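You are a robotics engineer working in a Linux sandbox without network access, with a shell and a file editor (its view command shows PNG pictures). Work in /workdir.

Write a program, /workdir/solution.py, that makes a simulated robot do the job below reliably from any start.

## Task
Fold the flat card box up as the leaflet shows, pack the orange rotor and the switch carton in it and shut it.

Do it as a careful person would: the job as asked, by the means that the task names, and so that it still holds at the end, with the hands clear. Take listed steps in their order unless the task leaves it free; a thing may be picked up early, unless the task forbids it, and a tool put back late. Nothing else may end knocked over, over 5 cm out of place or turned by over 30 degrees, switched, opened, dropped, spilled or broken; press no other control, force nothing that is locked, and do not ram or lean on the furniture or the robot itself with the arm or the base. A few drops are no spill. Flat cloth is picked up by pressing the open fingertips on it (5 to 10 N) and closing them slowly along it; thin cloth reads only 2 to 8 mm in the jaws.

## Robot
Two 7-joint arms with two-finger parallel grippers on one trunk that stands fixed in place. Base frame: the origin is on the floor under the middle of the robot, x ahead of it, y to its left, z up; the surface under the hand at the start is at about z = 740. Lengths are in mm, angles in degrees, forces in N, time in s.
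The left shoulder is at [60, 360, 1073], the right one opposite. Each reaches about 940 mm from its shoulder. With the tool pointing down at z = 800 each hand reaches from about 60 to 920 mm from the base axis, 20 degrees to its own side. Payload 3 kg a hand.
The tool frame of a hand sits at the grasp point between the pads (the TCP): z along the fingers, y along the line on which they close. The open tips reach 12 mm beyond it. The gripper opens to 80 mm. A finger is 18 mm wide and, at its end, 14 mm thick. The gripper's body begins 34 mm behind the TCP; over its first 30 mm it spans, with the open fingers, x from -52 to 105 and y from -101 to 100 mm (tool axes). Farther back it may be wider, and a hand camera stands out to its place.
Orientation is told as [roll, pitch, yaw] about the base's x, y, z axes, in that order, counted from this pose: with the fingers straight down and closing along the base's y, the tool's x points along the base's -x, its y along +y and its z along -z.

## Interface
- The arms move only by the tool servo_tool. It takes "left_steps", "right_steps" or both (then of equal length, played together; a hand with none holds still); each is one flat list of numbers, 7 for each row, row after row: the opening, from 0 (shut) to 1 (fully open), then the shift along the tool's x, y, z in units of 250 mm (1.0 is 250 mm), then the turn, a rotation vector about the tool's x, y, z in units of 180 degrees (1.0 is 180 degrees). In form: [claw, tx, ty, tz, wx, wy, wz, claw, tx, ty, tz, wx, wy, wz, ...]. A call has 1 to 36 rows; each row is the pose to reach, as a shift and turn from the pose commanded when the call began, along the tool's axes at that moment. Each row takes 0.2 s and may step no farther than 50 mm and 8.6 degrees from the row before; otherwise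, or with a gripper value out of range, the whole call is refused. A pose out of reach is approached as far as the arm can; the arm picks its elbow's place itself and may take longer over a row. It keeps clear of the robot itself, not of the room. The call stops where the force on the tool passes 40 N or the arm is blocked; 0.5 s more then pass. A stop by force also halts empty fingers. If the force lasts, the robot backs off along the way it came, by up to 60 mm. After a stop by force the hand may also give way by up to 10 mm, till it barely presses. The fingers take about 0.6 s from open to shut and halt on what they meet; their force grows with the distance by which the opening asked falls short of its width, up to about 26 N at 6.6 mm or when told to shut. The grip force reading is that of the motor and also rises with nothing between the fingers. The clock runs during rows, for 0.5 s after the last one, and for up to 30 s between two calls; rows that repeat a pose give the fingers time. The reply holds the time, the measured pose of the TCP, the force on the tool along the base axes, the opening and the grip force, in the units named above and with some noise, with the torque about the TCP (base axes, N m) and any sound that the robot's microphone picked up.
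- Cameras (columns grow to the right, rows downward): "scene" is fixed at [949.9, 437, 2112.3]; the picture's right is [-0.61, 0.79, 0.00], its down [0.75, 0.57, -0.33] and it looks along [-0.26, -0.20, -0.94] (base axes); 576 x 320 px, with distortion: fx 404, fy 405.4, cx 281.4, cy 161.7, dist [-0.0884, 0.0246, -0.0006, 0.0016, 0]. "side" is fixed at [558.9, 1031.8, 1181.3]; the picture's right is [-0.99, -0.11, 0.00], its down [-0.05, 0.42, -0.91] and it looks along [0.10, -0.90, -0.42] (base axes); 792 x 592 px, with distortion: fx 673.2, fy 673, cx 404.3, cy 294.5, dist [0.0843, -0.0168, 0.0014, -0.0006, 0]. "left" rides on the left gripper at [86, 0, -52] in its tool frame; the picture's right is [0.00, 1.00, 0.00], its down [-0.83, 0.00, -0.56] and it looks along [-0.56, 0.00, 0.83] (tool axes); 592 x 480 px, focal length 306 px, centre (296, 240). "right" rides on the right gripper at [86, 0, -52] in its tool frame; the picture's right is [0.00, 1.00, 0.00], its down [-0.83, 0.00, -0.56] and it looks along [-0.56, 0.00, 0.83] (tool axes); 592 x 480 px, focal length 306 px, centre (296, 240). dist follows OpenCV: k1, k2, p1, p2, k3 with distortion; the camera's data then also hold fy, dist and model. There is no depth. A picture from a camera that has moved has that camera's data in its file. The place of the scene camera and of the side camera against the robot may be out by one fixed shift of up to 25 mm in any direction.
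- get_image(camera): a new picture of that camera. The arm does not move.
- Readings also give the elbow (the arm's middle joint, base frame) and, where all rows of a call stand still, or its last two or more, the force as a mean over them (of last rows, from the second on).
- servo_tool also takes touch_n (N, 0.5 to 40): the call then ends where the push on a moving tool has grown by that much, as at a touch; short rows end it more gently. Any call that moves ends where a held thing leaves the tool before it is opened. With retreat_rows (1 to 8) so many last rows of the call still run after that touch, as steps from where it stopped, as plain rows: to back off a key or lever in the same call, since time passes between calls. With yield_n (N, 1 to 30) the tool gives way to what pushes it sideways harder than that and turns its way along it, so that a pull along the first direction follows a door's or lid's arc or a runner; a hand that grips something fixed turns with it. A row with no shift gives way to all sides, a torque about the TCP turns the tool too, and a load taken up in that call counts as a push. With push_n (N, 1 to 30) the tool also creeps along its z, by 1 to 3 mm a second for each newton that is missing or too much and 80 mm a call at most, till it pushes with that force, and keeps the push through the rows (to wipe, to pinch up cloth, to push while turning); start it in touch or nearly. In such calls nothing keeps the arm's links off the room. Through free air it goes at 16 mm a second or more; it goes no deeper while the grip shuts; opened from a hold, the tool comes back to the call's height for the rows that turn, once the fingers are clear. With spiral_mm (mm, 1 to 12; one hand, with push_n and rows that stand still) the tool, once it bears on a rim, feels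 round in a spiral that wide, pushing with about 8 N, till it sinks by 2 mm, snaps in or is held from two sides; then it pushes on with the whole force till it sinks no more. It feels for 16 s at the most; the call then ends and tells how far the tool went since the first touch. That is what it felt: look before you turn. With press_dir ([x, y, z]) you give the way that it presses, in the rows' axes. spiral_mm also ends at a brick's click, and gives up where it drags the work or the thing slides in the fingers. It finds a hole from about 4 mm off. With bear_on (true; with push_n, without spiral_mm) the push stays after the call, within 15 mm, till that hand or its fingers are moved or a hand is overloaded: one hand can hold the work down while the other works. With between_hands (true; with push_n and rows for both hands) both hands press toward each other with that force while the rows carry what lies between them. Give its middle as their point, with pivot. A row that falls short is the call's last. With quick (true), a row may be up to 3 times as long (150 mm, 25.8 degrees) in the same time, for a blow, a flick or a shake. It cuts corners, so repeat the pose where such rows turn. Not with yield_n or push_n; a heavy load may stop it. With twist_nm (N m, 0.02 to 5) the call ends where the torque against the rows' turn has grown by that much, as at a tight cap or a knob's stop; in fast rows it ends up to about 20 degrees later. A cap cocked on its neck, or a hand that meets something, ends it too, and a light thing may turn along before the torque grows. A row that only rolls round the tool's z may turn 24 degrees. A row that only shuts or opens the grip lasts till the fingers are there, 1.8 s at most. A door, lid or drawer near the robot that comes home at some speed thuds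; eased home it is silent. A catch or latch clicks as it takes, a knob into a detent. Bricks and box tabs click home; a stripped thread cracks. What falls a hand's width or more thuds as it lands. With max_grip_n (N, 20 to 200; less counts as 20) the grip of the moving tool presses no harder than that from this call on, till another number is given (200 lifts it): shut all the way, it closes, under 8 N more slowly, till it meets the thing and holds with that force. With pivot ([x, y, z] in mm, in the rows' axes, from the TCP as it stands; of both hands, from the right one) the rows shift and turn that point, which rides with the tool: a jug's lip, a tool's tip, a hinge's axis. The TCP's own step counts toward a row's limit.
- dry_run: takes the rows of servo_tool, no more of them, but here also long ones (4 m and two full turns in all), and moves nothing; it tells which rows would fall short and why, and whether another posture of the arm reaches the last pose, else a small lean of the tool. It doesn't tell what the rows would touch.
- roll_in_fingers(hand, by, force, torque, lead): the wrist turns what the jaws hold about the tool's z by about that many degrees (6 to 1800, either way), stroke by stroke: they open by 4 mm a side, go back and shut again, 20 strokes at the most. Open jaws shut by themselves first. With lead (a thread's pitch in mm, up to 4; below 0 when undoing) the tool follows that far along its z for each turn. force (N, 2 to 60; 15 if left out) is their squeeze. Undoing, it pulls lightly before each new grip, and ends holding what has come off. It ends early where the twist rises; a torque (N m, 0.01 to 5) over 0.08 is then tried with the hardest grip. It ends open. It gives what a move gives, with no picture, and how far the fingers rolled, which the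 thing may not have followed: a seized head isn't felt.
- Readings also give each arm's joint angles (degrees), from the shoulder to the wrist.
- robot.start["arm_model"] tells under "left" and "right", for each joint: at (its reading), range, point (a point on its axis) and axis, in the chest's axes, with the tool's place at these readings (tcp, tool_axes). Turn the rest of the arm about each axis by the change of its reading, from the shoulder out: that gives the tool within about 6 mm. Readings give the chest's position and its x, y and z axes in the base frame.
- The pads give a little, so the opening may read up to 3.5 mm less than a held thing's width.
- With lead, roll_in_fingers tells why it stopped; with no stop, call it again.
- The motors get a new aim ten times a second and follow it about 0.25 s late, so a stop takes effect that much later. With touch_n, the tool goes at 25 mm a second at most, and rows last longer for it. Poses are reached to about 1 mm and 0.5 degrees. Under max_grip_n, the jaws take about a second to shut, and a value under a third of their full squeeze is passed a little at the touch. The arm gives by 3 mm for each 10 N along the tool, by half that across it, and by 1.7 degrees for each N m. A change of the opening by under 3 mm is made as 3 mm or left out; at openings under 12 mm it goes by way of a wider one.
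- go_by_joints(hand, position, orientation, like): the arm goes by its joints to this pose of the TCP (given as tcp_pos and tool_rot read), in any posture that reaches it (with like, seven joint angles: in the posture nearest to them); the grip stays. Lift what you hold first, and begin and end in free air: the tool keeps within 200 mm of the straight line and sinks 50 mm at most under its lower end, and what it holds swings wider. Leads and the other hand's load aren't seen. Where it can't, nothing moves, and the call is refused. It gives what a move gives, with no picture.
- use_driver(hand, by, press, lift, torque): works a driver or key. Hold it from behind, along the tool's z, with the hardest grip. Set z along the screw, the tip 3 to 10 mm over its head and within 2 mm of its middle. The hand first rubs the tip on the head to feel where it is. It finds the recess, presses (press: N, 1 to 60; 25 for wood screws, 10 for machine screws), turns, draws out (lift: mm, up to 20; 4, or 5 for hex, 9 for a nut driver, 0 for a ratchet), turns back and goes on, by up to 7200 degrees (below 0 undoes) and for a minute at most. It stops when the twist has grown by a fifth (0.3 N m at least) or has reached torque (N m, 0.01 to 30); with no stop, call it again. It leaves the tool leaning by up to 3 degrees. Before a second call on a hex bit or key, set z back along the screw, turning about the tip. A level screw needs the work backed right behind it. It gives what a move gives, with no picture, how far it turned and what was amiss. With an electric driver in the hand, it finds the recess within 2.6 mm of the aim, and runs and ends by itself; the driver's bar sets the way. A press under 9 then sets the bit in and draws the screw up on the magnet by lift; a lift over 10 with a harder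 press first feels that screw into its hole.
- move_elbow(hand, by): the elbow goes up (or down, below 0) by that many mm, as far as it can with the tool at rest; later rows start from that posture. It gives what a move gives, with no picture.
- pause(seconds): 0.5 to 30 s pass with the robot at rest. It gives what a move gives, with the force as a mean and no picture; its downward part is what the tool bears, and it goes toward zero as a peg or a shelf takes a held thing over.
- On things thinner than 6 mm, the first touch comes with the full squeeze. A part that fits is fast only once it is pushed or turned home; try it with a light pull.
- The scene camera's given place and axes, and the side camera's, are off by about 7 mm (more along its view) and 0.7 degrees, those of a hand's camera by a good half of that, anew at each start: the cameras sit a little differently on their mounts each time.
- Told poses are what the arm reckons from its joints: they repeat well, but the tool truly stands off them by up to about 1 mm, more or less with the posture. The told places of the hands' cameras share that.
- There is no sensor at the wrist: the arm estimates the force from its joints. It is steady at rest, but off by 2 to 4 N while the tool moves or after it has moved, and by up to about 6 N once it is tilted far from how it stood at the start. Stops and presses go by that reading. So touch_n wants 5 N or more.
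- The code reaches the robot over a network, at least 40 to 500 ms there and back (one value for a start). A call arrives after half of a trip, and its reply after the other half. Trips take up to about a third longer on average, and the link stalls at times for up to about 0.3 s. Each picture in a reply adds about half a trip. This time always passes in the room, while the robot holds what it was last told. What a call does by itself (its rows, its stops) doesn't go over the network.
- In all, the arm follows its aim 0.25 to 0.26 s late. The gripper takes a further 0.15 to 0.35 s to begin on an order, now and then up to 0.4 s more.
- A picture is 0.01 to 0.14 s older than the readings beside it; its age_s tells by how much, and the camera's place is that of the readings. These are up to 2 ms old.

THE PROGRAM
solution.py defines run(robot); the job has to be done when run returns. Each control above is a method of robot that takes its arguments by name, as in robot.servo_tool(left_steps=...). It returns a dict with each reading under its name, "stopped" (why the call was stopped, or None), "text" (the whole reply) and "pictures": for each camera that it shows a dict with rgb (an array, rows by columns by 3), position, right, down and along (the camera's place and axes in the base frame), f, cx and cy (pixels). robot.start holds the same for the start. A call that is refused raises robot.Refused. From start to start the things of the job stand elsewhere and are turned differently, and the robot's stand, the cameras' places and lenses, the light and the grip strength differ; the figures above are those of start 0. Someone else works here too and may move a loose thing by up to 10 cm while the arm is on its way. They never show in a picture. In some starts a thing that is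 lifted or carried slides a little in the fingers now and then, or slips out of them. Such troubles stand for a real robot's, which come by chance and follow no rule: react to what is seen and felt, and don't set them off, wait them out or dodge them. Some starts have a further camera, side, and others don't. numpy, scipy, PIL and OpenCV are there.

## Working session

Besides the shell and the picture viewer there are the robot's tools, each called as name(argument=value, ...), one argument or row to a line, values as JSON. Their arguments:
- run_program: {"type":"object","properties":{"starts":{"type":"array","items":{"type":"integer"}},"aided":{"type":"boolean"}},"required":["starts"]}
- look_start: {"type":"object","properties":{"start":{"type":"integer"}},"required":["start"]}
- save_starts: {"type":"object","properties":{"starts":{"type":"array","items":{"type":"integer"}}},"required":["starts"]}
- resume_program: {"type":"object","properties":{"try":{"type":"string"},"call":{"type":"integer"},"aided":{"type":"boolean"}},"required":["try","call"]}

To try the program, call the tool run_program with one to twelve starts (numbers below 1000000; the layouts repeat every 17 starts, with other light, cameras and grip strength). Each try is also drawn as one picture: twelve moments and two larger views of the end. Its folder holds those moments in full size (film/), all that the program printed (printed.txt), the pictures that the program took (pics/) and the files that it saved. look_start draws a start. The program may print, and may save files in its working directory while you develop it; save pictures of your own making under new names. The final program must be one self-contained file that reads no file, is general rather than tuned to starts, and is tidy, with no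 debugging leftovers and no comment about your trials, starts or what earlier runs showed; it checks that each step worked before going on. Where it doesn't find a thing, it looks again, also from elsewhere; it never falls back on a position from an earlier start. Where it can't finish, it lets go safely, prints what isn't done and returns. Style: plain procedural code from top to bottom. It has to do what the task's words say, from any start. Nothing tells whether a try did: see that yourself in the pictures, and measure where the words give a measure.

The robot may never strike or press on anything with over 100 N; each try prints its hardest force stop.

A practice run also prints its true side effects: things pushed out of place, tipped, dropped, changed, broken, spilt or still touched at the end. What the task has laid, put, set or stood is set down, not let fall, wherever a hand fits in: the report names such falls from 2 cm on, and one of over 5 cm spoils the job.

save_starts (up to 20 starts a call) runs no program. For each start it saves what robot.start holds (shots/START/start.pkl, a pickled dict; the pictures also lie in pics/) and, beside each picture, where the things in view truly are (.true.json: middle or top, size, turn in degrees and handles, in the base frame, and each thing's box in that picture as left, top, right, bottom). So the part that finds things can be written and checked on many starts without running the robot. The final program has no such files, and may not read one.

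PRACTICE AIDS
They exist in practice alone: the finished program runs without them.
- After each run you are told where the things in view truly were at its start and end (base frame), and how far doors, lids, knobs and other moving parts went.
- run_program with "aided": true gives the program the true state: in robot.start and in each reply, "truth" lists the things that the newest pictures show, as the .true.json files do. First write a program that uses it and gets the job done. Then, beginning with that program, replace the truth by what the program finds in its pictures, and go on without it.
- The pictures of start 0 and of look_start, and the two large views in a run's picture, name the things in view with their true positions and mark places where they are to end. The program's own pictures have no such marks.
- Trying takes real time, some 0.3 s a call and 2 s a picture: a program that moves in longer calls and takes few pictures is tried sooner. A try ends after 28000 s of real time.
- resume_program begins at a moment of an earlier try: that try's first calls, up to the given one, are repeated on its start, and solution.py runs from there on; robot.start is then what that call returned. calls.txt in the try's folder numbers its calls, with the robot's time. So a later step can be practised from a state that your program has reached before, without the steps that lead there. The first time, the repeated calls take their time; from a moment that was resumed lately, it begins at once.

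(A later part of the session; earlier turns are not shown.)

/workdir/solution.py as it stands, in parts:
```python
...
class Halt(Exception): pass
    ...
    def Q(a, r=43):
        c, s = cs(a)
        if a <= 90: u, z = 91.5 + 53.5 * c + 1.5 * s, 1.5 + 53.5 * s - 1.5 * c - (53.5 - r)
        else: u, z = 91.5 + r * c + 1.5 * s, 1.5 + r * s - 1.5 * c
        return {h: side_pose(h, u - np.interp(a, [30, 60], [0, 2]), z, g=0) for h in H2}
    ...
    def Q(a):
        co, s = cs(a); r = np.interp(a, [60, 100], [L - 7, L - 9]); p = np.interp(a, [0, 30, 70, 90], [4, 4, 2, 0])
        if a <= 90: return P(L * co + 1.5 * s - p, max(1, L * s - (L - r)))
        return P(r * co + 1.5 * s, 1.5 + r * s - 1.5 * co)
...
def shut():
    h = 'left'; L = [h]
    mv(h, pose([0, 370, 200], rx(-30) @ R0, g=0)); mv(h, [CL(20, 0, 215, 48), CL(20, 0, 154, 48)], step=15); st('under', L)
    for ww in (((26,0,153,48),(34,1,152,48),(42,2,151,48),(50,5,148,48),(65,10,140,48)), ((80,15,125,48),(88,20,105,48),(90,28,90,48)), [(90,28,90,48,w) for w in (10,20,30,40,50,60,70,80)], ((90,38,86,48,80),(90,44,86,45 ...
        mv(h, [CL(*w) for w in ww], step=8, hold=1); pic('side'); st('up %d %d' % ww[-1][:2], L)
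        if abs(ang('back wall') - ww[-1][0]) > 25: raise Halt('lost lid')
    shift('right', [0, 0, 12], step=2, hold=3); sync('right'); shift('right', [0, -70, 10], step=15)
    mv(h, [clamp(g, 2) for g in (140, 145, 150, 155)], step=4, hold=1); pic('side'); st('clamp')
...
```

```bash
mkdir -p /workdir/src && cd /workdir && cat > src/a_core.py <<'E'
"""Fold the flat card box up, pack the rotor and the switch carton in it, and shut it.

Units are mm, degrees and N. Most points are given in the box frame: its origin
lies on the table under the middle of the box's floor, U runs across the box away
from the robot, V toward the lid and Z up. "Near" and "far" are -U and +U.
"""
import re

import cv2
import numpy as np
from scipy.spatial.transform import Rotation

TABLE = 740.0
U, V, Z = np.eye(3)
HANDS = ('left', 'right')
SIGN = {'left': 1, 'right': -1}
SHOULDER = {'left': np.array([60.0, 360.0, 1073.0]), 'right': np.array([60.0, -360.0, 1073.0])}
DOWN = np.diag([-1.0, 1.0, -1.0])   # fingers down, closing along V
TIP = (0, 0, 12)                    # points of the tool: between the fingertips,
HEEL = (9, 0, 12)                   # the tips' edge on the camera's side
TOE = (-9, 0, 12)                   # and their edge on the other side

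S = {}                              # what is known of the robot and the box


class Trouble(Exception):
    """A move did not go as planned; the step may be tried again."""


class GiveUp(Exception):
    """The job cannot be finished."""


# ---------------------------------------------------------------- geometry

def cos_sin(angle):
    return np.cos(np.radians(angle)), np.sin(np.radians(angle))


def turn(axis, angle):
    return Rotation.from_rotvec(np.radians(angle) * np.asarray(axis, float)).as_matrix()


def ray(angle):
    """Unit vector at this angle from V toward Z."""
    return np.array([0.0, *cos_sin(angle)])


def along(lean=0):
    """Fingers down and closing along V, their tips swung toward +V by lean."""
    return turn(U, lean) @ DOWN


def across(hand, lean=0):
    """Fingers down and closing along U, the hand leaning toward its own arm."""
    return turn(U, -SIGN[hand] * lean) @ turn(Z, -SIGN[hand] * 90) @ DOWN


def flank(rot, toward):
    """The tip corner of shut fingers that leads when they move this way."""
    return (9, 12 * np.sign(rot[:, 1] @ toward), 12)


def set_box(x, y, yaw):
    S['box'] = np.array([x, y, yaw], float)
    S['origin'], S['axes'] = np.array([x, y, TABLE]), turn(Z, yaw)


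def in_box(point):
    return S['axes'].T @ (np.asarray(point, float) - S['origin'])


def place(point, rot, tip=TIP, width=None):
    """Waypoint that puts a point of the tool at a point of the base frame."""
    return np.asarray(point, float) - rot @ np.asarray(tip, float), rot, width


def pose(point, rot, tip=TIP, width=None):
    """Waypoint that puts a point of the tool at a point of the box frame."""
    return place(S['origin'] + S['axes'] @ np.asarray(point, float), S['axes'] @ rot, tip, width)


# ---------------------------------------------------------------- moving

def note(reply):
    S['reply'] = reply
    S['clicks'] += sum(line.count('click') for line in reply['text'].split('\n') if 'heard' in line)
    dev_note(reply)  #dev
    return reply


def measured(hand):
    reply = S['reply']
    rot = Rotation.from_euler('xyz', reply[hand + '_tool_rot'], degrees=True).as_matrix() @ DOWN
    return np.array(reply[hand + '_tcp_pos'], float), rot


def opening(hand):
    return S['reply'][hand + '_gripper_width']


def tare(hand):
    S['tare'][hand] = np.array(S['reply'][hand + '_wrist_force'], float)


def force(hand):
    """Force on the tool since the last tare, along the box's axes."""
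    return S['axes'].T @ (np.array(S['reply'][hand + '_wrist_force']) - S['tare'][hand])


def split(plans, step):
    """Cut the hands' waypoints into rows that the robot accepts, in step with each other."""
    now = {hand: S['aim'][hand] for hand in plans}
    tracks = {hand: [] for hand in plans}
    for i in range(max(len(plan) for plan in plans.values())):
        legs, count = {}, 1
        for hand, plan in plans.items():
            goal = [old if new is None else new for old, new in zip(now[hand], plan[min(i, len(plan) - 1)])]
            shift = goal[0] - now[hand][0]
            twist = Rotation.from_matrix(now[hand][1].T @ goal[1]).as_rotvec()
            count = max(count, np.linalg.norm(shift) / step, np.degrees(np.linalg.norm(twist)) / 8)
            legs[hand], now[hand] = (now[hand][0], now[hand][1], shift, twist, goal[2]), tuple(goal)
        count = int(np.ceil(count - 1e-6))
        for hand, (start, rot, shift, twist, width) in legs.items():
            for part in np.arange(1, count + 1) / count:
                tracks[hand].append((start + part * shift, rot @ Rotation.from_rotvec(part * twist).as_matrix(), width))
    return tracks


def as_rows(hand, track):
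    start, axes, _ = S['aim'][hand]
    rows = []
    for position, rot, width in track:
        rows += [width / 80, *(axes.T @ (position - start) / 250), *(Rotation.from_matrix(axes.T @ rot).as_rotvec() / np.pi)]
    return [float(value) for value in rows]


def go(left=None, right=None, step=40.0, hold=0, **options):
    """Move one or both hands through waypoints (position, axes, opening; None keeps one)."""
    plans = {hand: plan if isinstance(plan, list) else [plan]
             for hand, plan in zip(HANDS, (left, right)) if plan is not None}
    tracks = {hand: track + track[-1:] * hold for hand, track in split(plans, step).items()}
    for first in range(0, max(len(track) for track in tracks.values()), 36):
        rows = {hand + '_steps': as_rows(hand, track[first:first + 36]) for hand, track in tracks.items()}
        reply = note(S['robot'].servo_tool(**rows, **options))
        if not reply['stopped'] and 'out of reach' not in reply['text']:
            S['aim'].update({hand: track[first:first + 36][-1] for hand, track in tracks.items()})
            continue
        found = re.search(r'row (\d+)', reply['stopped'] or '')
        done = first + (int(found.group(1)) - 1 if found else 0)
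        rest = {hand: tracks[hand][done:] if hand in tracks else [S['aim'][hand]] for hand in HANDS}
        S['aim'] = {hand: (*measured(hand), rest[hand][0][2]) for hand in HANDS}
        if 'held thing left' not in (reply['stopped'] or ''):
            raise Trouble(reply['stopped'] or 'a pose is out of reach')
        return go(**rest, **options)    # springy card left the fingers: go on, and restore the other hand's push


def move(hand, plan, **options):
    go(**{hand: plan}, **options)


def shift(hand, by, width=None, **options):
    move(hand, (S['aim'][hand][0] + S['axes'] @ np.asarray(by, float), None, width), **options)


def set_jaws(hand, width, hold=3, **options):
    move(hand, (None, None, width), hold=hold, **options)


def raised(hand, height):
    """Waypoint straight above where the hand is aimed, at least this high over the table."""
    position = S['aim'][hand][0].copy()
    position[2] = max(position[2], TABLE + height)
    return position, None, None


def press(hand, point, rot, tip, newtons):
    """Set the tool down on a point of the box and bear on it with this force."""
    point = np.asarray(point, float)
    move(hand, pose(point + 6 * Z, rot, tip), step=20, hold=2)
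    tare(hand)
    move(hand, pose(point - newtons / 6 * Z - newtons / 14 * U, rot, tip), step=3, hold=1)
    bear(hand, newtons)


def bear(hand, newtons):
    """Raise or lower a hand that touches until it bears this force."""
    for _ in range(5):
        excess = force(hand)[2] - newtons
        if abs(excess) < 3:
            return
        shift(hand, [0, 0, np.clip(excess / 3.4, -3, 3)], step=2, hold=1)


def home_pose(hand):
    return pose([0, 170 if hand == 'left' else -110, 180], across(hand), width=80)


def go_home():
    """Lift both hands off the work and bring them to where their cameras see the whole box."""
    go(**{hand: raised(hand, 130) for hand in HANDS}, step=25)
    go(**{hand: home_pose(hand) for hand in HANDS})

E
cat > src/c_steps.py <<'E'

# ---------------------------------------------------------------- steps

def attempt(what, done, action, tries=3):
    """Do a step, and do it again until the cameras show that it has worked."""
    for _ in range(tries):
        if done():
            return
        try:
            action()
        except Trouble as trouble:
            print('%s: %s' % (what, trouble))
            log('TROUBLE', what, str(trouble)[:110]); st('trouble')  #dev
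            let_go()
        go_home()
        look()
        stage(what)  #dev
    if not done():
        raise GiveUp(what)


def let_go():
    """Take the load off both hands and free what they pinch."""
    go(**{hand: (measured(hand)[0] + 3 * Z, measured(hand)[1], min(80, opening(hand) + 14)) for hand in HANDS}, hold=4)


def angle(name):
    return S['angles'][name]


def side_name(sign):
    return 'far ' if sign > 0 else 'near '


def hold_down(hand, u, v, lean=20, width=80):
    """Pin the card to the table with both fingertips."""
    move(hand, pose([u, v, 60], across(hand, lean), HEEL, width))
    press(hand, [u, v, 3], across(hand, lean), HEEL, 26)
    st('hold')  #dev


def drag_blank(x, y):
    """Slide the flat blank under the left fingertips toward this place, square to the robot."""
    start = S['box'].copy()
    goal = start + (np.array([x, y, 0]) - start) * 1.1
    move('left', pose([0, 70, 60], across('left'), width=80))
    press('left', [0, 70, 3], across('left'), TIP, 18)
    st('drag0')  #dev
    held = in_box(S['aim']['left'][0])
    set_box(*goal)
    try:
        move('left', pose(held, across('left'), (0, 0, 0)), step=12, hold=2)
    finally:
        set_box(x, y, 0)
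    st('drag1')  #dev
    shift('left', [0, 0, 14], step=5)


def blank_lies_at(x, y):
    return np.all(np.abs(S['box'] - [x, y, 0]) < [8, 12, 2.5])


def catch_edge(hand, at, outward, start, grip, step=3.0, lowest=-1.5):
    """Slide a fingertip along the table against a flat panel's edge until it grips it.

    at(d, z) is the waypoint with the finger d outside the edge; returns the last d and z.
    """
    move(hand, at(start, 6), step=20, hold=2)
    tare(hand)
    d, z = start, 1.0
    move(hand, at(d, z), step=3, hold=1)
    for _ in range(8):
        push = force(hand)
        if push @ outward > grip and d < -2:
            break
        d, z = d - step, max(lowest, z + np.clip((push[2] - 2.5) / 4, -0.7, 2))
        move(hand, at(d, z), step=1.5, hold=1)
    st('edge d%.0f z%.1f' % (d, z))  #dev
    return d, z


def side_pose(hand, u, z, width=None):
    """The left hand works the far side, the right hand the near one."""
    sign, rot = SIGN[hand], across(hand, 20)
    return pose([sign * u, sign * 20, z], rot, flank(rot, -sign * U), width)


def lift_side(hand):
    """Start a side's crease: lift its edge by friction while the other hand pins the floor."""
    sign, other = SIGN[hand], HANDS[hand == 'left']
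    go(**{other: pose([-sign * 10, -sign * 45, 90], across(other, 20), HEEL, 80), hand: side_pose(hand, 149, 90, 0)})
    hold_down(other, -sign * 10, -sign * 45)
    d, z = catch_edge(hand, lambda d, z: side_pose(hand, 145 + d, z), sign * U, 3, 9)
    arc = []
    for a in (2, 4, 7, 10, 14, 18, 22, 26, 30, 35, 40, 45, 50, 55, 60, 65):
        c, s = cos_sin(a)
        arc.append(side_pose(hand, 91.5 + 53.5 * c + 1.5 * s + d * np.interp(a, [30, 70], [1, 0.6]),
                             z + 53.5 * s - np.interp(a, [30, 70], [0, 3])))
    move(hand, arc, hold=1)
    st('a65')  #dev
    shift(hand, [sign * 35, 0, 3], step=6)


def crease_sides():
    """Push both sides over toward each other, well past upright, since they spring back."""
    def both(u, z, width=None):
        return {hand: side_pose(hand, u, z, width) for hand in HANDS}

    def arc(angles):
        points = []
        for a in angles:
            c, s = cos_sin(a)
            u, z = (53.5 * c, 53.5 * s - 10.5) if a <= 90 else (43 * c, 43 * s)
            points.append(both(91.5 + u + 1.5 * s - np.interp(a, [30, 60], [0, 2]), 1.5 + z - 1.5 * c))
        return {hand: [point[hand] for point in points] for hand in HANDS}

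    go(**both(152, 90, 0))
    go(**both(152, 17), step=25)
    go(**both(140, 17), step=4)
    go(**arc([*range(35, 121, 5), 124, 128, 132, 136]), hold=12)
    st('q136')  #dev
    go(**arc(range(130, 89, -8)))
    go(**both(125, 46), step=8)


def fold_ear(hand, sign, squeeze):
    """Swing an ear inward, then pinch it flat against its side so that it stays square."""
    name = side_name(sign) + ('back ear' if hand == 'left' else 'front ear')

    def at(inward, beyond, width=56, z=21):
        return pose([sign * (91.5 - inward), SIGN[hand] * (83 + beyond), z], across(hand), width=width)

    if angle(name) < 45:
        move(hand, at(4, 46, z=90))
        move(hand, at(4, 46), step=25)
        move(hand, [at(35 + 46 * cos_sin(a)[1], 46 * cos_sin(a)[0]) for a in range(-20, 101, 10)], hold=1)
        st('swung')  #dev
        move(hand, [at(77, 66), at(7, 66)], step=20)
    else:
        move(hand, at(7, 66, z=90))
        move(hand, at(7, 66), step=25)
    move(hand, [at(7, 30), at(12, 10), at(10, -10), at(4, -22)], step=8, hold=1)
    move(hand, at(12, -28, 40), hold=2)
    move(hand, at(squeeze / 2 - 1.5, -30, squeeze), hold=4)
    st('pinch')  #dev
    move(hand, at(10, -28, 46), hold=3)
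    move(hand, [at(10, -10, 46), at(10, 30, 46)], step=10)
    move(hand, raised(hand, 100))


def ears_left(end):
    return [sign for sign in (1, -1) if angle(side_name(sign) + end + ' ear') < 78]


def fold_ears(end):
    if end == 'front':
        hold_down('left', 0, 165)
    else:
        hold_down('right', 0, -165, lean=8)
    for sign in ears_left(end):
        fold_ear('right' if end == 'front' else 'left', sign, 23 if end == 'front' else 11)


def hold_sides_upright():
    """Press the back ears down and draw them together: that squares the sides and pins the box."""
    def at(z, width):
        return pose([0, 84, z], across('left', 15), width=width)

    move('left', at(100, 80))
    move('left', at(70, 80), step=20, hold=2)
    tare('left')
    z = 55.0
    move('left', at(z, 80), step=2, hold=1)
    for width in (74, 68, 62, 56, 52):
        z += np.clip((force('left')[2] - 14) / 3.4, -3, 2)
        move('left', at(z, width), step=1.5, hold=3)
        st('draw')  #dev
    bear('left', 18)
    st('ears held')  #dev


def behind(v, z, lean=0, width=0):
    """The right hand's leading finger pushes toward the lid with its back at this point."""
    return pose([0, v, z], along(lean), (0, width / 2 + (14 if width else 12), 12), width)


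def astride(z, width, v=-88, lean=0):
    """The right hand stands over the front wall, its outer finger's pad on the wall's face."""
    return pose([0, v, z], along(lean), (0, -width / 2, 12), width)


def lift_front():
    """Lift the free edge of the front strip by friction, get under it and push it upright."""
    def edge(a, push, drop, lean):
        c, s = cos_sin(np.cumsum([a, a / 2, a / 2]))
        lengths = [53.1, 6.9, 51.5]
        return behind(-86.5 - c @ lengths - 1.5 * s[2] + push, 1.5 + s @ lengths - 1.5 * c[2] + drop, lean)

    d, z = catch_edge('right', lambda d, z: behind(-198 - d, z, -2), -V, 4, 6, step=2)
    move('right', [edge(a, -d, z, -2 if a < 17 else 0) for a in (1, 2, 4, 6, 8, 10, 12, 14, 16, 19, 22, 25, 28, 31, 34)], hold=1)
    st('t34')  #dev
    move('right', [edge(a, -d * (a - 10) / 24, z, 0) for a in range(30, 9, -4)] + [behind(-208, 22)], hold=1)
    st('back')  #dev
    move('right', [behind(-208, 5), behind(-198, 6), behind(-194, 10)], step=5, hold=1)
    move('right', [edge(a, 3, -12, min(8, a / 3)) for a in (10, 13, 16, 20, 24, 28, 32, 36, 40, 43, 46)], hold=1)
    st('t46')  #dev


def roll_front_over():
    """Roll the inner wall over the ears and down, ending astride the double wall."""
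    def over(a, radius, lean):
        return behind(*(np.array([0, -85.5, 54.6]) + radius * ray(a) + 1.5 * ray(a + 90))[1:], lean, 42)

    move('right', [behind(-115, 92, 8, width) for width in np.repeat(range(0, 43, 7), 2)], step=8, hold=2)
    st('opened')  #dev
    move('right', [behind(-100, 96, 10, 42), over(80, 43, 12)], step=8, hold=1)
    move('right', [over(65, 43, 16), over(45, 43, 22), over(25, 45, 26)], step=5, hold=1)
    st('psi25')  #dev
    move('right', [astride(46, 42, -90, 20), astride(43, 42, -89, 14), astride(37, 42, -88.5, 8)], step=3, hold=1)
    for z, width, lean in ((30, 38, 4), (24, 30, 0), (14, 27, 0)):
        move('right', astride(z, width, lean=lean), step=3, hold=2)
        st('B z%d w%d' % (z, width))  #dev


def lock_tabs():
    """Close the double wall under the palm until its tabs click into their slots."""
    S['clicks'] = 0
    for z, width in ((14, 22), (14, 17), (13, 13)):
        move('right', astride(z, width), step=3, hold=3)
        st('B z%d w%d' % (z, width))  #dev
    tare('right')
    for z in (9, 6, 9, 4):
        move('right', pose([0, -83, z], DOWN), step=2, hold=1)
        st('palm %d' % z)  #dev
        set_jaws('right', 7.5, hold=5)
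        st('w7.5')  #dev
        set_jaws('right', 16, hold=5)
        st('w16')  #dev
        move('right', pose([0, -83, 4], DOWN), step=2, hold=2)
        st('palm 4')  #dev
        if S['clicks']:
            break
    move('right', pose([0, -83, 1], DOWN), step=2, hold=2)
    st('palm 1')  #dev
    move('right', pose([0, -83, 20], DOWN), step=4)


def fold_front():
    go(left=pose([0, 84, 110], across('left', 15), width=80), right=behind(-202, 100))
    hold_sides_upright()
    lift_front()
    roll_front_over()
    lock_tabs()


def front_is_locked():
    return abs(angle('front wall') - 90) < 8 and abs(angle('wall top') + angle('inner wall') - 180) < 10


def fold_over(rot, tip, crease, outward, top, rest):
    """Fold a 45 mm panel of the lid from its rest angle to top, with the left hand's shut fingers."""
    def at(out, z):
        return pose(np.asarray(crease) + out * outward + z * Z, rot, tip, 0)

    def by_edge(a, push, z):
        c, s = cos_sin(a)
        return at(45 * c + 1.5 * s + push, z + 45 * s)

    def by_face(a):
        c, s = cos_sin(a)
        radius = np.interp(a, [60, 100], [38, 36])
        if a <= 90:
            return at(45 * c + 1.5 * s - np.interp(a, [30, 70, 90], [4, 2, 0]), max(1, 45 * s - 45 + radius))
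        return at(radius * c + 1.5 * s, 1.5 + radius * s - 1.5 * c)

    move('left', at(49, 90))
    if rest < 8:
        d, z = catch_edge('left', lambda d, z: at(45 + d, z), outward, 4, 8)
        move('left', [by_edge(a, d, z) for a in (2, 4, 7, 10, 14, 18, 22, 26, 30)], hold=1)
        st('a30')  #dev
        move('left', [by_edge(24, d / 2, z), by_edge(18, 0, z), by_edge(12, 6, z)], hold=1)
        rest = 9
    low = max(1.0, 45 * cos_sin(rest)[1] - 7)
    move('left', [at(50, low + 4), at(49, low)], step=20)
    move('left', by_face(rest), step=3, hold=1)
    move('left', [by_face(a) for a in [*np.arange(rest + 3, min(top, 90), 5), *np.arange(top, 90, -8)[::-1], top]], hold=3)
    st('top')  #dev
    if top > 90:
        move('left', [by_face(a) for a in np.linspace(top - 10, 80, 6)])
    shift('left', 30 * outward, step=8)
    move('left', raised('left', 110))


def hold_lid(rot):
    go(left=pose([0, 340, 130], rot, width=0), right=pose([0, 162, 130], across('right', 18), HEEL, 50))
    hold_down('right', 0, 162, lean=18, width=50)


def wings_left():
    return [sign for sign in (1, -1) if angle(side_name(sign) + 'wing') < 84]


def fold_wings():
    rot = across('left', 18)
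    hold_lid(rot)
    for sign in wings_left():
        fold_over(rot, flank(rot, -sign * U), [sign * 87, 270, 0], sign * U, 172, angle(side_name(sign) + 'wing'))


def fold_flap():
    """The flap is creased only a little past square: its spring is what keeps the lid shut."""
    rest = angle('flap')
    hold_lid(across('left', 10))
    if rest < 25:
        move('left', pose([0, 370, 110], across('left')))
        fold_over(DOWN, (0, -12, 12), [0, 302.4, 0], V, 70, rest)
        move('left', pose([0, 370, 110], across('left', 10)))
        rest = 34
    fold_over(across('left', 10), TOE, [0, 302.4, 0], V, 108, rest)


def on_lid(wall, lid, distance, outside=1.5):
    """Point on the lid's outer face, this far from its crease, at these two hinge angles."""
    return np.array([0, 86.5, 1.5]) + 53 * ray(wall) + distance * ray(wall + lid) + outside * ray(wall + lid - 90)


def hold_front():
    """Pin the tray by the top of its front wall, leaning clear of the lid."""
    move('right', pose([0, -84, 100], across('right', 45), HEEL, 0))
    press('right', [0, -84, 56], across('right', 45), HEEL, 20)
    st('anchor')  #dev


def raise_back_wall():
    """Pinch the flap and swing the lid up by it, so that the back wall's crease holds it off the table."""
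    def at(wall, lid, flap, radius=24, width=0, aside=0):
        a = wall + lid + flap
        return pose(on_lid(wall, lid, 162.9, 0) + radius * ray(a) + aside * ray(a - 90), along(a - 90), width=width)

    move('left', pose([0, 330, 170], across('left'), width=36))
    hold_front()
    move('left', at(0, 0, 70, 110, 36, 4))
    move('left', at(0, 0, 70, 24, 36, 4), step=15)
    move('left', at(0, 0, 70), hold=4)
    st('pinch')  #dev
    move('left', [at(a, min(a / 2, 4), np.interp(a, [0, 40, 78], [70, 45, 36])) for a in [*range(3, 31, 3), *range(33, 79, 5)]], hold=2)
    st('lifted')  #dev
    move('left', [at(a, 0, np.interp(a, [30, 70], [50, 40])) for a in range(70, 29, -8)], hold=1)
    move('left', at(30, 0, 50, width=36), hold=3)
    move('left', at(30, 0, 50, 80, 36), step=15)
    st('free')  #dev


def shut_lid():
    """Swing the lid over with the left hand, bend the flap in with the right, and press the lid home."""
    def under(wall, lid, distance, lean=48, width=0):
        return pose(on_lid(wall, lid, distance), along(-lean), (0, -width / 2 - (14 if width else 12), 12), width)

    def astride_corner(a, gap=0):
        lean = 188 - a
        distance = (80 * cos_sin(lean)[0] - 1.5 - gap + 1.5 * cos_sin(a)[1]) / -cos_sin(a)[0]
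        return pose(on_lid(90, a - 90, distance), along(-lean), (0, -40, 12), 80)

    def on_flap(a, flap, radius, off=0):
        off += 1.5 + 9 * abs(cos_sin(a + flap - 215)[1])
        return pose(on_lid(90, a - 90, 162.9, 0) + radius * ray(a + flap) + off * ray(a + flap - 90), across('right', 35), width=0)

    rest = angle('back wall') - 4
    move('left', pose([0, 350, 210], across('left'), width=0))
    hold_front()
    move('left', pose([0, 370, 200], along(-30)))
    move('left', [under(rest, 0, 215), under(rest, 0, 154)], step=15)
    st('under')  #dev
    swing = ((26, 0, 153), (34, 1, 152), (42, 2, 151), (50, 5, 148), (65, 10, 140), (80, 15, 125), (88, 20, 105), (90, 28, 90))
    move('left', [under(*point) for point in swing if point[0] > rest + 2], step=8, hold=1)
    st('up')  #dev
    move('left', [under(90, 28, 90, 48, width) for width in range(10, 81, 10)], step=8, hold=1)
    move('left', [under(90, 38, 86, 48, 80), under(90, 44, 86, 45, 80)], step=8, hold=1)
    shift('right', [0, 0, 18], step=3, hold=2)
    shift('right', [0, -70, 10], step=15)
    move('left', [astride_corner(a, 2) for a in (140, 145, 150, 155)], step=4, hold=1)
    st('clamp')  #dev
    move('right', [pose([0, -150, 150], across('right', 35)), on_flap(155, 50, 33, 15)], step=20)
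    move('right', [on_flap(155, flap, 33) for flap in range(55, 106, 10)], step=3, hold=1)
    st('f105')  #dev
    tare('left')
    for a, flap, radius in ((159, 106, 33), (163, 105, 31), (166, 103, 25)):
        go(left=astride_corner(a), right=on_flap(a, flap, radius), step=2, hold=1)
        st('g%d' % a)  #dev
    shift('right', [0, -15, 4], step=3)
    shift('right', [0, -80, 20])
    for a in (170, 175, 180):
        move('left', astride_corner(a), step=2, hold=1)
        st('g%d' % a)  #dev
        if force('left')[2] > 15:
            raise Trouble('the lid does not go down')
    shift('left', [0, 8, 15], step=2, hold=2)


def lid_is_shut():
    return abs(angle('back wall') + angle('lid') - 180) < 6


def fold_box():
    for hand in HANDS:
        name = side_name(SIGN[hand]) + 'side'
        attempt('lifting the ' + name, lambda: angle(name) > 22, lambda: lift_side(hand))
    attempt('creasing the sides', lambda: min(angle('near side'), angle('far side')) > 66, crease_sides)
    for end in ('front', 'back'):
        attempt('folding the %s ears' % end, lambda: not ears_left(end), lambda: fold_ears(end))
    attempt('folding and locking the front wall', front_is_locked, fold_front)
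    attempt('folding the wings', lambda: not wings_left(), fold_wings)
    attempt('folding the flap', lambda: angle('flap') > 48, fold_flap)
    attempt('raising the back wall', lambda: angle('back wall') > 17, raise_back_wall)

E
cat > src/d_items.py <<'E'

# ---------------------------------------------------------------- the rotor and the carton

ITEMS = {'rotor': {'period': 90, 'open': 66, 'held': (22, 56), 'spot': (34, 28)},
         'carton': {'period': 180, 'open': 70, 'held': (38, 48), 'spot': (-36, -18)}}


def stretch(waypoint):
    """How far the right wrist is from its shoulder at this waypoint."""
    return np.linalg.norm(waypoint[0] - 207 * waypoint[1][:, 2] - SHOULDER['right'])


def grip_axes(name):
    """Tool axes for gripping an item from above, leaning outward as little as its distance allows."""
    x, y, yaw = S['items'][name]
    period = ITEMS[name]['period']
    yaw = (yaw + period / 2 - 15) % period - period / 2 + 15
    outward = np.array([x, y, 0]) - SHOULDER['right'] * [1, 1, 0]
    for lean in range(0, 29, 2):
        rot = turn(np.cross(outward, Z) / np.linalg.norm(outward), lean) @ turn(Z, yaw) @ DOWN
        if stretch(place([x, y, TABLE + 8], rot)) < 790:
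            break
    return rot, lean


def pick(name):
    """Take an item off the table with the right hand; returns the height of the tips and the tool's axes."""
    for _ in range(4):
        rot, lean = grip_axes(name)
        before = S['items'][name].copy()
        move('right', place([*before[:2], TABLE + 75], rot, width=ITEMS[name]['open']), hold=2)
        find_item(name)
        if np.linalg.norm(S['items'][name][:2] - before[:2]) < 15:
            break
    rot, lean = grip_axes(name)
    x, y, _ = S['items'][name]
    height = max(7.5, 1.5 + 9 * abs(rot[2, 0]) + (ITEMS[name]['open'] / 2 + 14) * abs(rot[2, 1]))
    move('right', place([x, y, TABLE + 40], rot))
    move('right', place([x, y, TABLE + height], rot), step=8, hold=1)
    st('down %s lean %d h %.0f' % (name, lean, height))  #dev
    set_jaws('right', 0, hold=8, max_grip_n=20)
    st('grip ff %.0f' % S['reply']['right_finger_force'])  #dev
    check_held(name)
    return height, rot


def check_held(name):
    low, high = ITEMS[name]['held']
    if not low < opening('right') < high:
        raise Trouble('the %s is not in the fingers' % name)


def release():
    width = opening('right') + 7
    set_jaws('right', width, hold=4, max_grip_n=200)
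    st('released')  #dev
    shift('right', [0, 0, 30], step=8)


def park(name, spot):
    """Carry an item, just clear of the table, to a place out of the folding's way."""
    move('left', pose([0, 260, 200], across('left')))
    height, rot = pick(name)
    shift('right', [0, 0, 8], step=4)
    move('right', place([*spot, TABLE + height + 8], rot), step=20)
    check_held(name)
    move('right', place([*spot, TABLE + height], rot), step=3, hold=1)
    release()
    S['items'][name][:2] = spot


def pack(name):
    """Set an item down on the floor of the box."""
    move('left', pose([0, 330, 230], across('left')))
    height, _ = pick(name)
    u, v = ITEMS[name]['spot']
    shift('right', [0, 0, 10], step=4)
    move('right', raised('right', 12 + height + 66), step=20)
    check_held(name)
    move('right', pose([u, v, height + 66], across('right')), step=25)
    st('over')  #dev
    check_held(name)
    move('right', pose([u, v, height + 10], across('right')), step=12, hold=1)
    tare('right')
    move('right', pose([u, v, height + 3.3], across('right')), step=2, hold=2)
    st('set')  #dev
    release()


def is_packed(name):
    return np.all(np.abs(in_box([*S['items'][name][:2], TABLE])[:2]) < 62)


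def clearance(spot, work):
    """Distance from a point of the table to where the card and the fingers go while folding."""
    u, v = spot[0] - work[0], spot[1] - work[1]
    return min(np.hypot(max(abs(u) - half, 0), max(front - v, 0)) for half, front in ((158, -162), (98, -206), (28, -245)))


def within_reach(spot):
    return stretch(place([*spot, TABLE + 8], DOWN)) < 790


def free_spot(name, work):
    """The nearest free place on the table that is out of the way and in easy reach."""
    here = S['items'][name][:2]
    others = [item[:2] for key, item in S['items'].items() if key != name]
    spots = [np.array([x, y], float) for x in range(380, 830, 10) for y in range(-400, 0, 10)]
    for spot in sorted(spots, key=lambda spot: np.linalg.norm(spot - here)):
        if (clearance(spot, work) > 60 and stretch(place([*spot, TABLE + 8], DOWN)) < 765 and on_table(spot)
                and all(np.linalg.norm(spot - other) > 115 for other in others)):
            return spot
    raise GiveUp('finding room for the %s beside the box' % name)


def arrange():
    """Bring the blank to the table's edge, square to the robot, with the items clear of it."""
    x = S['edge'] + 92
    y = float(np.interp(x, [560, 605], [130, 106]))
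    clear_y = max(y, max(item[1] for item in S['items'].values()) + 270)
    attempt('bringing the blank into reach', lambda: blank_lies_at(x, clear_y), lambda: drag_blank(x, clear_y), 6)
    calibrate()
    for name in ('carton', 'rotor'):
        attempt('moving the %s aside' % name,
                lambda: clearance(S['items'][name], (x, y)) > 52 and within_reach(S['items'][name][:2]),
                lambda: park(name, free_spot(name, (x, y))))
    attempt('bringing the blank into place', lambda: blank_lies_at(x, y), lambda: drag_blank(x, y), 6)


def run(robot):
    S.update(robot=robot, reply=robot.start, clicks=0, tare={}, items={})
    S['aim'] = {hand: (*measured(hand), 80.0) for hand in HANDS}
    dev_start(robot)  #dev
    try:
        if not RESUME:  #dev
            survey()  #undent
            arrange()  #undent
        fold_box()
        for name in ('carton', 'rotor'):
            attempt('packing the ' + name, lambda: is_packed(name), lambda: pack(name))
        attempt('shutting the lid', lid_is_shut, shut_lid)
        print('The box is folded, packed and shut.')
    except (GiveUp, Trouble) as reason:
        print('Not done: %s, and what follows it.' % reason)
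        log('GIVEUP', reason)  #dev
E
cat > src/b_truth.py <<'E'

def snap(cameras):
    for c in cameras:
        note(S['robot'].get_image(camera=c))
        dev_record(c)

def look():
    S['fresh'] = set(); snap(('left', 'right'))
    dev_from_truth()

def find_item(name):
    snap(('right',)); dev_from_truth(False)

def on_table(spot):
    return spot[0] > S['edge'] + 55 and spot[1] > S['end'] + 38

def survey():
    go(**{hand: (S['aim'][hand][0] * [1, 1, 0] + [0, 0, max(1040, S['aim'][hand][0][2])], None, None) for hand in HANDS})
    go(left=place([500, 260, 1050], turn(V, 10) @ DOWN), right=place([500, -120, 1050], turn(V, 10) @ DOWN))
    S['fresh'] = set(); snap(('scene', 'left', 'right')); dev_from_truth()
    stage('survey')
    go(left=place([S['box'][0] - 40, max(S['box'][1], 60) + 170, 960], across('left')), right=place([520, -110, 960], across('right')))

def calibrate():
    go(left=pose([-40, 190, 200], DOWN), right=pose([-40, -90, 200], DOWN))
    snap(('left', 'right')); go_home(); look(); stage('calib')
E
cat > src/z_dev.py <<'E'

import pickle, json
np.set_printoptions(precision=1, suppress=True, linewidth=200)
DEV = dict(T={}, calls=0, shown={}, rec=[])
TN = {'near side': 'left side', 'far side': 'right side', 'near front ear': 'left front ear', 'far front ear': 'right front ear', 'near back ear': 'left back ear', 'far back ear': 'right back ear', 'front wall': 'front wall', 'wall top': 'wall top', 'inner wall': 'inner wall', 'back wall': 'back wall', 'lid': 'lid', 'flap': 'lid flap', 'near wing': 'left lid wing', 'far wing': 'right lid wing'}
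SH = dict(zip(TN, 'Ns Fs NF FF NB FB fw wt iw bw lid flap Nw Fw'.split()))
LAY = {(639,216):(468,-255),(599,76):(357,-310),(634,163):(457,-250),(665,265):(514,-196),(605,74):(386,-270),(746,295):(510,-289),(696,204):(482,-290),(670,100):(500,-320),(570,187):(360,-250),(655,-17):(503,-345),(644,115):(332,-300),(568,65):(350,-310),(652,215):(460,-235),(587,126):(421,-255),(569,142):(360,-290),(539,113):(421,-260),(535,155):(414,-245)}
def log(*a, file='log.txt'):
    with open(file, 'a') as f: print(*a, file=f)
def detail(*a): log(*a, file='detail.txt')
def dev_note(r):
    DEV['calls'] += 1
    for t in r.get('truth') or []: DEV['T'][t['name'].replace('flat card box ', '')] = t
    DEV['seen'] = [t['name'].replace('flat card box ', '') for t in r.get('truth') or []]
    S.setdefault('fresh', set()).update(DEV['seen'])
    extra = [l for l in r['text'].split('\n') if l and not l.startswith(('left_', 'right_', 'chest', 'clock', 'left joints', 'right joints', 'stops so far', 'picture', 'camera'))]
    extra = ' | '.join(extra).replace('(the readings are from after the stop); the commanded pose is now the measured one', '').replace('; the commanded pose is now the measured one', '')
    if extra and 'left_tcp_pos' in r and not r.get('pictures'): detail('   >>', extra[:170])
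    if 'leant' in extra or 'thud' in extra or 'crack' in extra: log('   >>', extra[:120])
def dev_start(robot):
    dev_note(robot.start); DEV['calls'] = RESUME
    S['aim'] = {hand: (*measured(hand), 80.0) for hand in HANDS}
    if RESUME:
        S.update(STATE); set_box(*S['box'])
        if robot.start.get('truth'): look()
def true_box():
    T = DEV['T']; b = T['flat card box']; yaw = b['yaw']; c = np.array(b['centre'], float)
    ref = {'left side': (-91.5, 0), 'right side': (91.5, 0), 'front wall': (0, -86.5), 'back wall': (0, 86.5)}
    if abs(T.get('back wall', {'now': 9})['now']) < 1.5:
        ref['lid'] = (0, 139.5)
        if abs(T.get('lid', {'now': 9})['now']) < 1.5: ref['lid flap'] = (0, 302.4)
    ks = [k for k in ref if k in S['fresh']]
    if len(ks) >= 3:
        A = np.array([(0, 0)] + [ref[k] for k in ks], float); Q = np.array([c[:2]] + [T[k]['pivot'][:2] for k in ks], float); a = A - A.mean(0); q = Q - Q.mean(0)
        y = np.degrees(np.arctan2((a[:, 0] * q[:, 1] - a[:, 1] * q[:, 0]).sum(), (a * q).sum())); yaw = np.clip(y, yaw - .5, yaw + .5)
        c = Q.mean(0) - turn(Z, yaw)[:2, :2] @ A.mean(0)
    return np.array([c[0], c[1], yaw])
def dev_from_truth(box=True):
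    T = DEV['T']
    if box:
        set_box(*true_box()); S['angles'] = {k: T[v]['now'] if v in T else 0 for k, v in TN.items()}
        if 'edge' not in S: S['edge'], S['end'] = min(LAY.items(), key=lambda kv: np.hypot(kv[0][0] - S['box'][0], kv[0][1] - S['box'][1]))[1]
    for k, n, o in (('rotor', 'orange rotor', 45), ('carton', 'switch carton', 0)):
        if n in T: S['items'][k] = np.array([*T[n]['centre'][:2], T[n]['yaw'] + o], float)
def dev_record(c):
    T = DEV['T']
    if 'flat card box' in T:
        log(json.dumps(dict(call=DEV['calls'], cam=c, box=list(true_box()), angles={k: T[v]['now'] for k, v in TN.items() if v in T}, seen=DEV['seen'], items={n: T[n] for n in ('orange rotor', 'switch carton') if n in T}, hands={h: [measured(h)[0].tolist(), measured(h)[1].tolist(), opening(h)] for h in HANDS})), file='truth.jsonl')
def dev_angles(every=False):
    T = DEV['T']; out = []
    for k, v in TN.items():
        if v in T and (abs(T[v]['now'] - DEV['shown'].get((every, k), 0)) > 0.9): DEV['shown'][every, k] = T[v]['now']; out.append('%s=%.0f' % (SH[k], T[v]['now']))
    return ' '.join(out)
def st(tag):
    r = S['reply']; s = '%s #%d t=%.0f ' % (tag, DEV['calls'], r['clock'])
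    for h in HANDS:
        p, R = measured(h); q = in_box(p + R[:, 2] * 12)
        if q[2] < 150 or 'lift' in tag: s += '%s %.0f %.0f %.1f F %.0f %.0f %.0f%s ' % (h[0].upper(), *q, *(S['axes'].T @ r[h + '_wrist_force']), ' w%.0f' % opening(h) if opening(h) > 1 else '')
    if 'flat card box' in DEV['T']:
        b = DEV['T']['flat card box']; s += '| %.0f %.0f y%.0f%s ' % (*in_box(b['centre'])[:2], b['yaw'], ' t%.0f' % b['tilt'] if b['tilt'] else '') + dev_angles()
    detail(s.replace('-0 ', '0 '))
def stage(what):
    s = '%s #%d t=%.0f box %.0f %.0f %.1f ' % (''.join(w[:5] for w in what.replace('the ', '').split()), DEV['calls'], S['reply']['clock'], *S['box'])
    if DEV['T']: s += dev_angles(True)
    if any(w in what for w in ('aside', 'pack', 'survey')): s += ' ' + ' '.join('%s %.0f %.0f %.0f' % (k, *(in_box([*v[:2], 0])[:2] if 'pack' in what else v[:2]), v[2]) for k, v in S['items'].items())
    log(s); detail('==', s)
    log(DEV['calls'], repr({k: S[k] for k in ('box', 'angles', 'items', 'edge', 'end', 'mount') if k in S}).replace('\n', ''), file='states.txt')
E
cat > mk <<'E'
#!/usr/bin/env python3
# mk truth|vision [run call]
import sys,glob,re
kind=sys.argv[1]
parts=['a_core','b_'+kind,'c_steps','d_items']
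s='\n'.join(open('/workdir/src/%s.py'%p).read() for p in parts)
if len(sys.argv)>2 and sys.argv[2]=='final':
    s='\n'.join(l[4:].replace('  #undent','') if l.endswith('#undent') else l for l in s.split('\n') if not l.endswith('#dev'))
else:
    s+=open('/workdir/src/z_dev.py').read()
    if len(sys.argv)>3:
        d=glob.glob('/workdir/runs/%s_*'%sys.argv[2])[0]
        l=[l for l in open(d+'/states.txt') if l.startswith(sys.argv[3]+' ')][0]
        s+='\nfrom numpy import array\nRESUME=%s\nSTATE=%s'%(sys.argv[3],l.split(' ',1)[1])
    else: s+='\nRESUME=0\n'
    import os
    if os.path.exists('/workdir/src/extra.py'): s+=open('/workdir/src/extra.py').read()
open('/workdir/solution.py','w').write(s)
compile(s,'s','exec')
E
chmod +x mk; ./mk truth
```

```text
(no output)
```

run_program(
  starts=[11,5],
  aided=true,
)

```text
start 11: the program crashed; ended at 4 s after 3 calls; force stops 0; side effects: none; picture: runs/056_start11/film.png
truly, at the start (base frame, mm): flat card box middle [568.0, 65.0, 741.0], turned -2.0 degrees; orange rotor middle [636.0, -211.0, 749.0], turned -89.0 degrees; flat card box inside top [568.0, 67.0, 743.0], turned -2.0 degrees; switch carton middle [497.0, -232.0, 749.0], turned -21.0 degrees; flat card box left back ear middle [454.0, 182.0, 741.0], turned to 0.0 degrees (shut 90.0, open 0.0); flat card box back wall middle [572.0, 178.0, 741.0], turned to -0.0 degrees (shut 90.0, open 0.0); flat card box left lid wing middle [469.0, 294.0, 741.0], turned to 0.0 degrees (shut 90.0, open 0.0); flat card box left side middle [449.0, 70.0, 741.0], turned to 0.0 degrees (shut 90.0, open 0.0); flat card box lid middle [576.0, 286.0, 741.0], turned to 0.0 degrees (shut 90.0, open 0.0); flat card box inner wall middle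 [561.0, -108.0, 741.0], turned to -0.0 degrees (shut 90.0, open 0.0); flat card box wall top middle [562.0, -78.0, 741.0], turned to -0.0 degrees (shut 90.0, open 0.0); flat card box right back ear middle [690.0, 173.0, 741.0], turned to 0.0 degrees (shut 90.0, open 0.0); flat card box left front ear middle [445.0, -43.0, 741.0], turned to -0.0 degrees (shut 90.0, open 0.0); flat card box right lid wing middle [684.0, 285.0, 741.0], turned to 0.0 degrees (shut 90.0, open 0.0); flat card box front wall middle [563.0, -48.0, 741.0], turned to -0.0 degrees (shut 90.0, open 0.0); flat card box lid flap middle [581.0, 389.0, 741.0], turned to 0.0 degrees (shut 90.0, open 0.0)
truly, at the end (base frame, mm): flat card box middle [568.0, 65.0, 741.0], turned -2.0 degrees; orange rotor middle [636.0, -211.0, 749.0], turned -89.0 degrees; flat card box inside top [568.0, 67.0, 743.0], turned -2.0 degrees; switch carton middle [497.0, -232.0, 749.0], turned -21.0 degrees; flat card box left lid wing middle [469.0, 294.0, 741.0], turned to 0.0 degrees (shut 90.0, open 0.0); flat card box inner wall middle [561.0, -108.0, 741.0], turned to -0.0 degrees (shut 90.0, open 0.0); flat card box wall top middle [562.0, -78.0, 741.0], turned to -0.0 degrees (shut 90.0, open 0.0); flat card box lid middle [576.0, 286.0, 741.0], turned to 0.0 degrees (shut 90.0, open 0.0); flat card box left back ear middle [454.0, 182.0, 741.0], turned to 0.0 degrees (shut 90.0, open 0.0); flat card box front wall middle [563.0, -48.0, 741.0], turned to -0.0 degrees (shut 90.0, open 0.0); flat card box left front ear middle [445.0, -43.0, 741.0], turned to -0.0 degrees (shut 90.0, open 0.0); flat card box back wall middle [572.0, 178.0, 741.0], turned to -0.0 degrees (shut 90.0, open 0.0); flat card box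 lid flap middle [581.0, 389.0, 741.0], turned to 0.0 degrees (shut 90.0, open 0.0); flat card box right lid wing middle [684.0, 285.0, 741.0], turned to 0.0 degrees (shut 90.0, open 0.0); flat card box right front ear middle [681.0, -52.0, 741.0], turned to -0.0 degrees (shut 90.0, open 0.0); flat card box left side middle [449.0, 70.0, 741.0], turned to 0.0 degrees (shut 90.0, open 0.0)
truly, parts that move: flat card box left back ear turns from 90 (shut) to 0 (open) degrees: 0 at the start, 0 to 0 on the way, 0 at the end; flat card box back wall turns from 90 (shut) to 0 (open) degrees: -0 at the start, -0 to -0 on the way, -0 at the end; flat card box left lid wing turns from 90 (shut) to 0 (open) degrees: 0 at the start, 0 to 0 on the way, 0 at the end; flat card box left side turns from 90 (shut) to 0 (open) degrees: 0 at the start, 0 to 0 on the way, 0 at the end; flat card box lid turns from 90 (shut) to 0 (open) degrees: 0 at the start, 0 to 0 on the way, 0 at the end; flat card box inner wall turns from 90 (shut) to 0 (open) degrees: -0 at the start, -0 to -0 on the way, -0 at the end; flat card box wall top turns from 90 (shut) to 0 (open) degrees: -0 at the start, -0 to -0 on the way, -0 at the end; flat card box right back ear turns from 90 (shut) to 0 (open) degrees: 0 at the start, 0 to 0 on the way, 0 at the end
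Traceback (most recent call last):
  File "solution.py", line 783, in run
    survey()  #undent
    ~~~~~~^^
  File "solution.py", line 224, in survey
    S['fresh'] = set(); snap(('scene', 'left', 'right')); dev_from_truth()
                        ~~~~^^^^^^^^^^^^^^^^^^^^^^^^^^^^
  File "solution.py", line 209, in snap
    dev_record(c)
    ~~~~~~~~~~^^^
  File "solution.py", line 840, in dev_record
    log(json.dumps(dict(call=DEV['calls'], cam=c, box=list(true_box()), angles={k: T[v]['now'] for k, v in TN.items() if v in T}, seen=DEV['seen'], items={n: T[n] for n in ('orange rotor', 'switch carton') if n in T}, hands={h: [measured(h)[0].tolist(), measured(h)[1].tolist(), opening(h)] for h in HANDS})), file='truth.jsonl')
                                                                                                                                                                                                                                     ~~~~~~~~^^^
  File "solution.py", line 94, in measured
    rot = Rotation.from_euler('xyz', reply[hand + '_tool_rot'], degrees=True).as_matrix() @ DOWN
                                     ~~~~~^^^^^^^^^^^^^^^^^^^^
KeyError: 'left_tool_rot'

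start 5: the program crashed; ended at 4 s after 3 calls; force stops 0; side effects: none; picture: runs/056_start5/film.png
truly, at the start (base frame, mm): flat card box middle [746.0, 295.0, 741.0], turned 17.0 degrees; orange rotor middle [747.0, -68.0, 749.0], turned -125.0 degrees; flat card box inside top [745.0, 297.0, 743.0], turned 17.0 degrees; switch carton middle [609.0, -36.0, 749.0], turned -30.0 degrees; flat card box left back ear middle [600.0, 368.0, 741.0], turned to 0.0 degrees (shut 90.0, open 0.0); flat card box left side middle [633.0, 260.0, 741.0], turned to 0.0 degrees (shut 90.0, open 0.0); flat card box left lid wing middle [577.0, 478.0, 741.0], turned to 0.0 degrees (shut 90.0, open 0.0); flat card box left front ear middle [666.0, 153.0, 741.0], turned to -0.0 degrees (shut 90.0, open 0.0); flat card box back wall middle [713.0, 403.0, 741.0], turned to -0.0 degrees (shut 90.0, open 0.0); flat card box lid middle [681.0, 507.0, 741.0], turned to 0.0 degrees (shut 90.0, open 0.0); flat card box front wall middle [779.0, 187.0, 741.0], turned to -0.0 degrees (shut 90.0, open 0.0)
truly, at the end (base frame, mm): flat card box middle [746.0, 295.0, 741.0], turned 17.0 degrees; orange rotor middle [747.0, -68.0, 749.0], turned -125.0 degrees; flat card box inside top [745.0, 297.0, 743.0], turned 17.0 degrees; switch carton middle [609.0, -36.0, 749.0], turned -30.0 degrees; flat card box left side middle [633.0, 260.0, 741.0], turned to 0.0 degrees (shut 90.0, open 0.0); flat card box left back ear middle [600.0, 368.0, 741.0], turned to 0.0 degrees (shut 90.0, open 0.0); flat card box left front ear middle [666.0, 153.0, 741.0], turned to -0.0 degrees (shut 90.0, open 0.0); flat card box left lid wing middle [577.0, 478.0, 741.0],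 turned to 0.0 degrees (shut 90.0, open 0.0); flat card box back wall middle [713.0, 403.0, 741.0], turned to -0.0 degrees (shut 90.0, open 0.0); flat card box front wall middle [779.0, 187.0, 741.0], turned to -0.0 degrees (shut 90.0, open 0.0); flat card box lid middle [681.0, 507.0, 741.0], turned to 0.0 degrees (shut 90.0, open 0.0); flat card box wall top middle [788.0, 158.0, 741.0], turned to -0.0 degrees (shut 90.0, open 0.0)
truly, parts that move: flat card box left back ear turns from 90 (shut) to 0 (open) degrees: 0 at the start, 0 to 0 on the way, 0 at the end; flat card box left side turns from 90 (shut) to 0 (open) degrees: 0 at the start, 0 to 0 on the way, 0 at the end; flat card box left lid wing turns from 90 (shut) to 0 (open) degrees: 0 at the start, 0 to 0 on the way, 0 at the end; flat card box left front ear turns from 90 (shut) to 0 (open) degrees: -0 at the start, -0 to -0 on the way, -0 at the end; flat card box back wall turns from 90 (shut) to 0 (open) degrees: -0 at the start, -0 to -0 on the way, -0 at the end; flat card box lid turns from 90 (shut) to 0 (open) degrees: 0 at the start, 0 to 0 on the way, 0 at the end; flat card box front wall turns from 90 (shut) to 0 (open) degrees: -0 at the start, -0 to -0 on the way, -0 at the end; flat card box wall top turns from 90 (shut) to 0 (open) degrees: -0 at the start, -0 to -0 on the way, -0 at the end
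Traceback (most recent call last):
  File "solution.py", line 783, in run
    survey()  #undent
    ~~~~~~^^
  File "solution.py", line 224, in survey
    S['fresh'] = set(); snap(('scene', 'left', 'right')); dev_from_truth()
                        ~~~~^^^^^^^^^^^^^^^^^^^^^^^^^^^^
  File "solution.py", line 209, in snap
    dev_record(c)
    ~~~~~~~~~~^^^
  File "solution.py", line 840, in dev_record
    log(json.dumps(dict(call=DEV['calls'], cam=c, box=list(true_box()), angles={k: T[v]['now'] for k, v in TN.items() if v in T}, seen=DEV['seen'], items={n: T[n] for n in ('orange rotor', 'switch carton') if n in T}, hands={h: [measured(h)[0].tolist(), measured(h)[1].tolist(), opening(h)] for h in HANDS})), file='truth.jsonl')
                                                                                                                                                                                                                                     ~~~~~~~~^^^
  File "solution.py", line 94, in measured
    rot = Rotation.from_euler('xyz', reply[hand + '_tool_rot'], degrees=True).as_matrix() @ DOWN
                                     ~~~~~^^^^^^^^^^^^^^^^^^^^
KeyError: 'left_tool_rot'
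```

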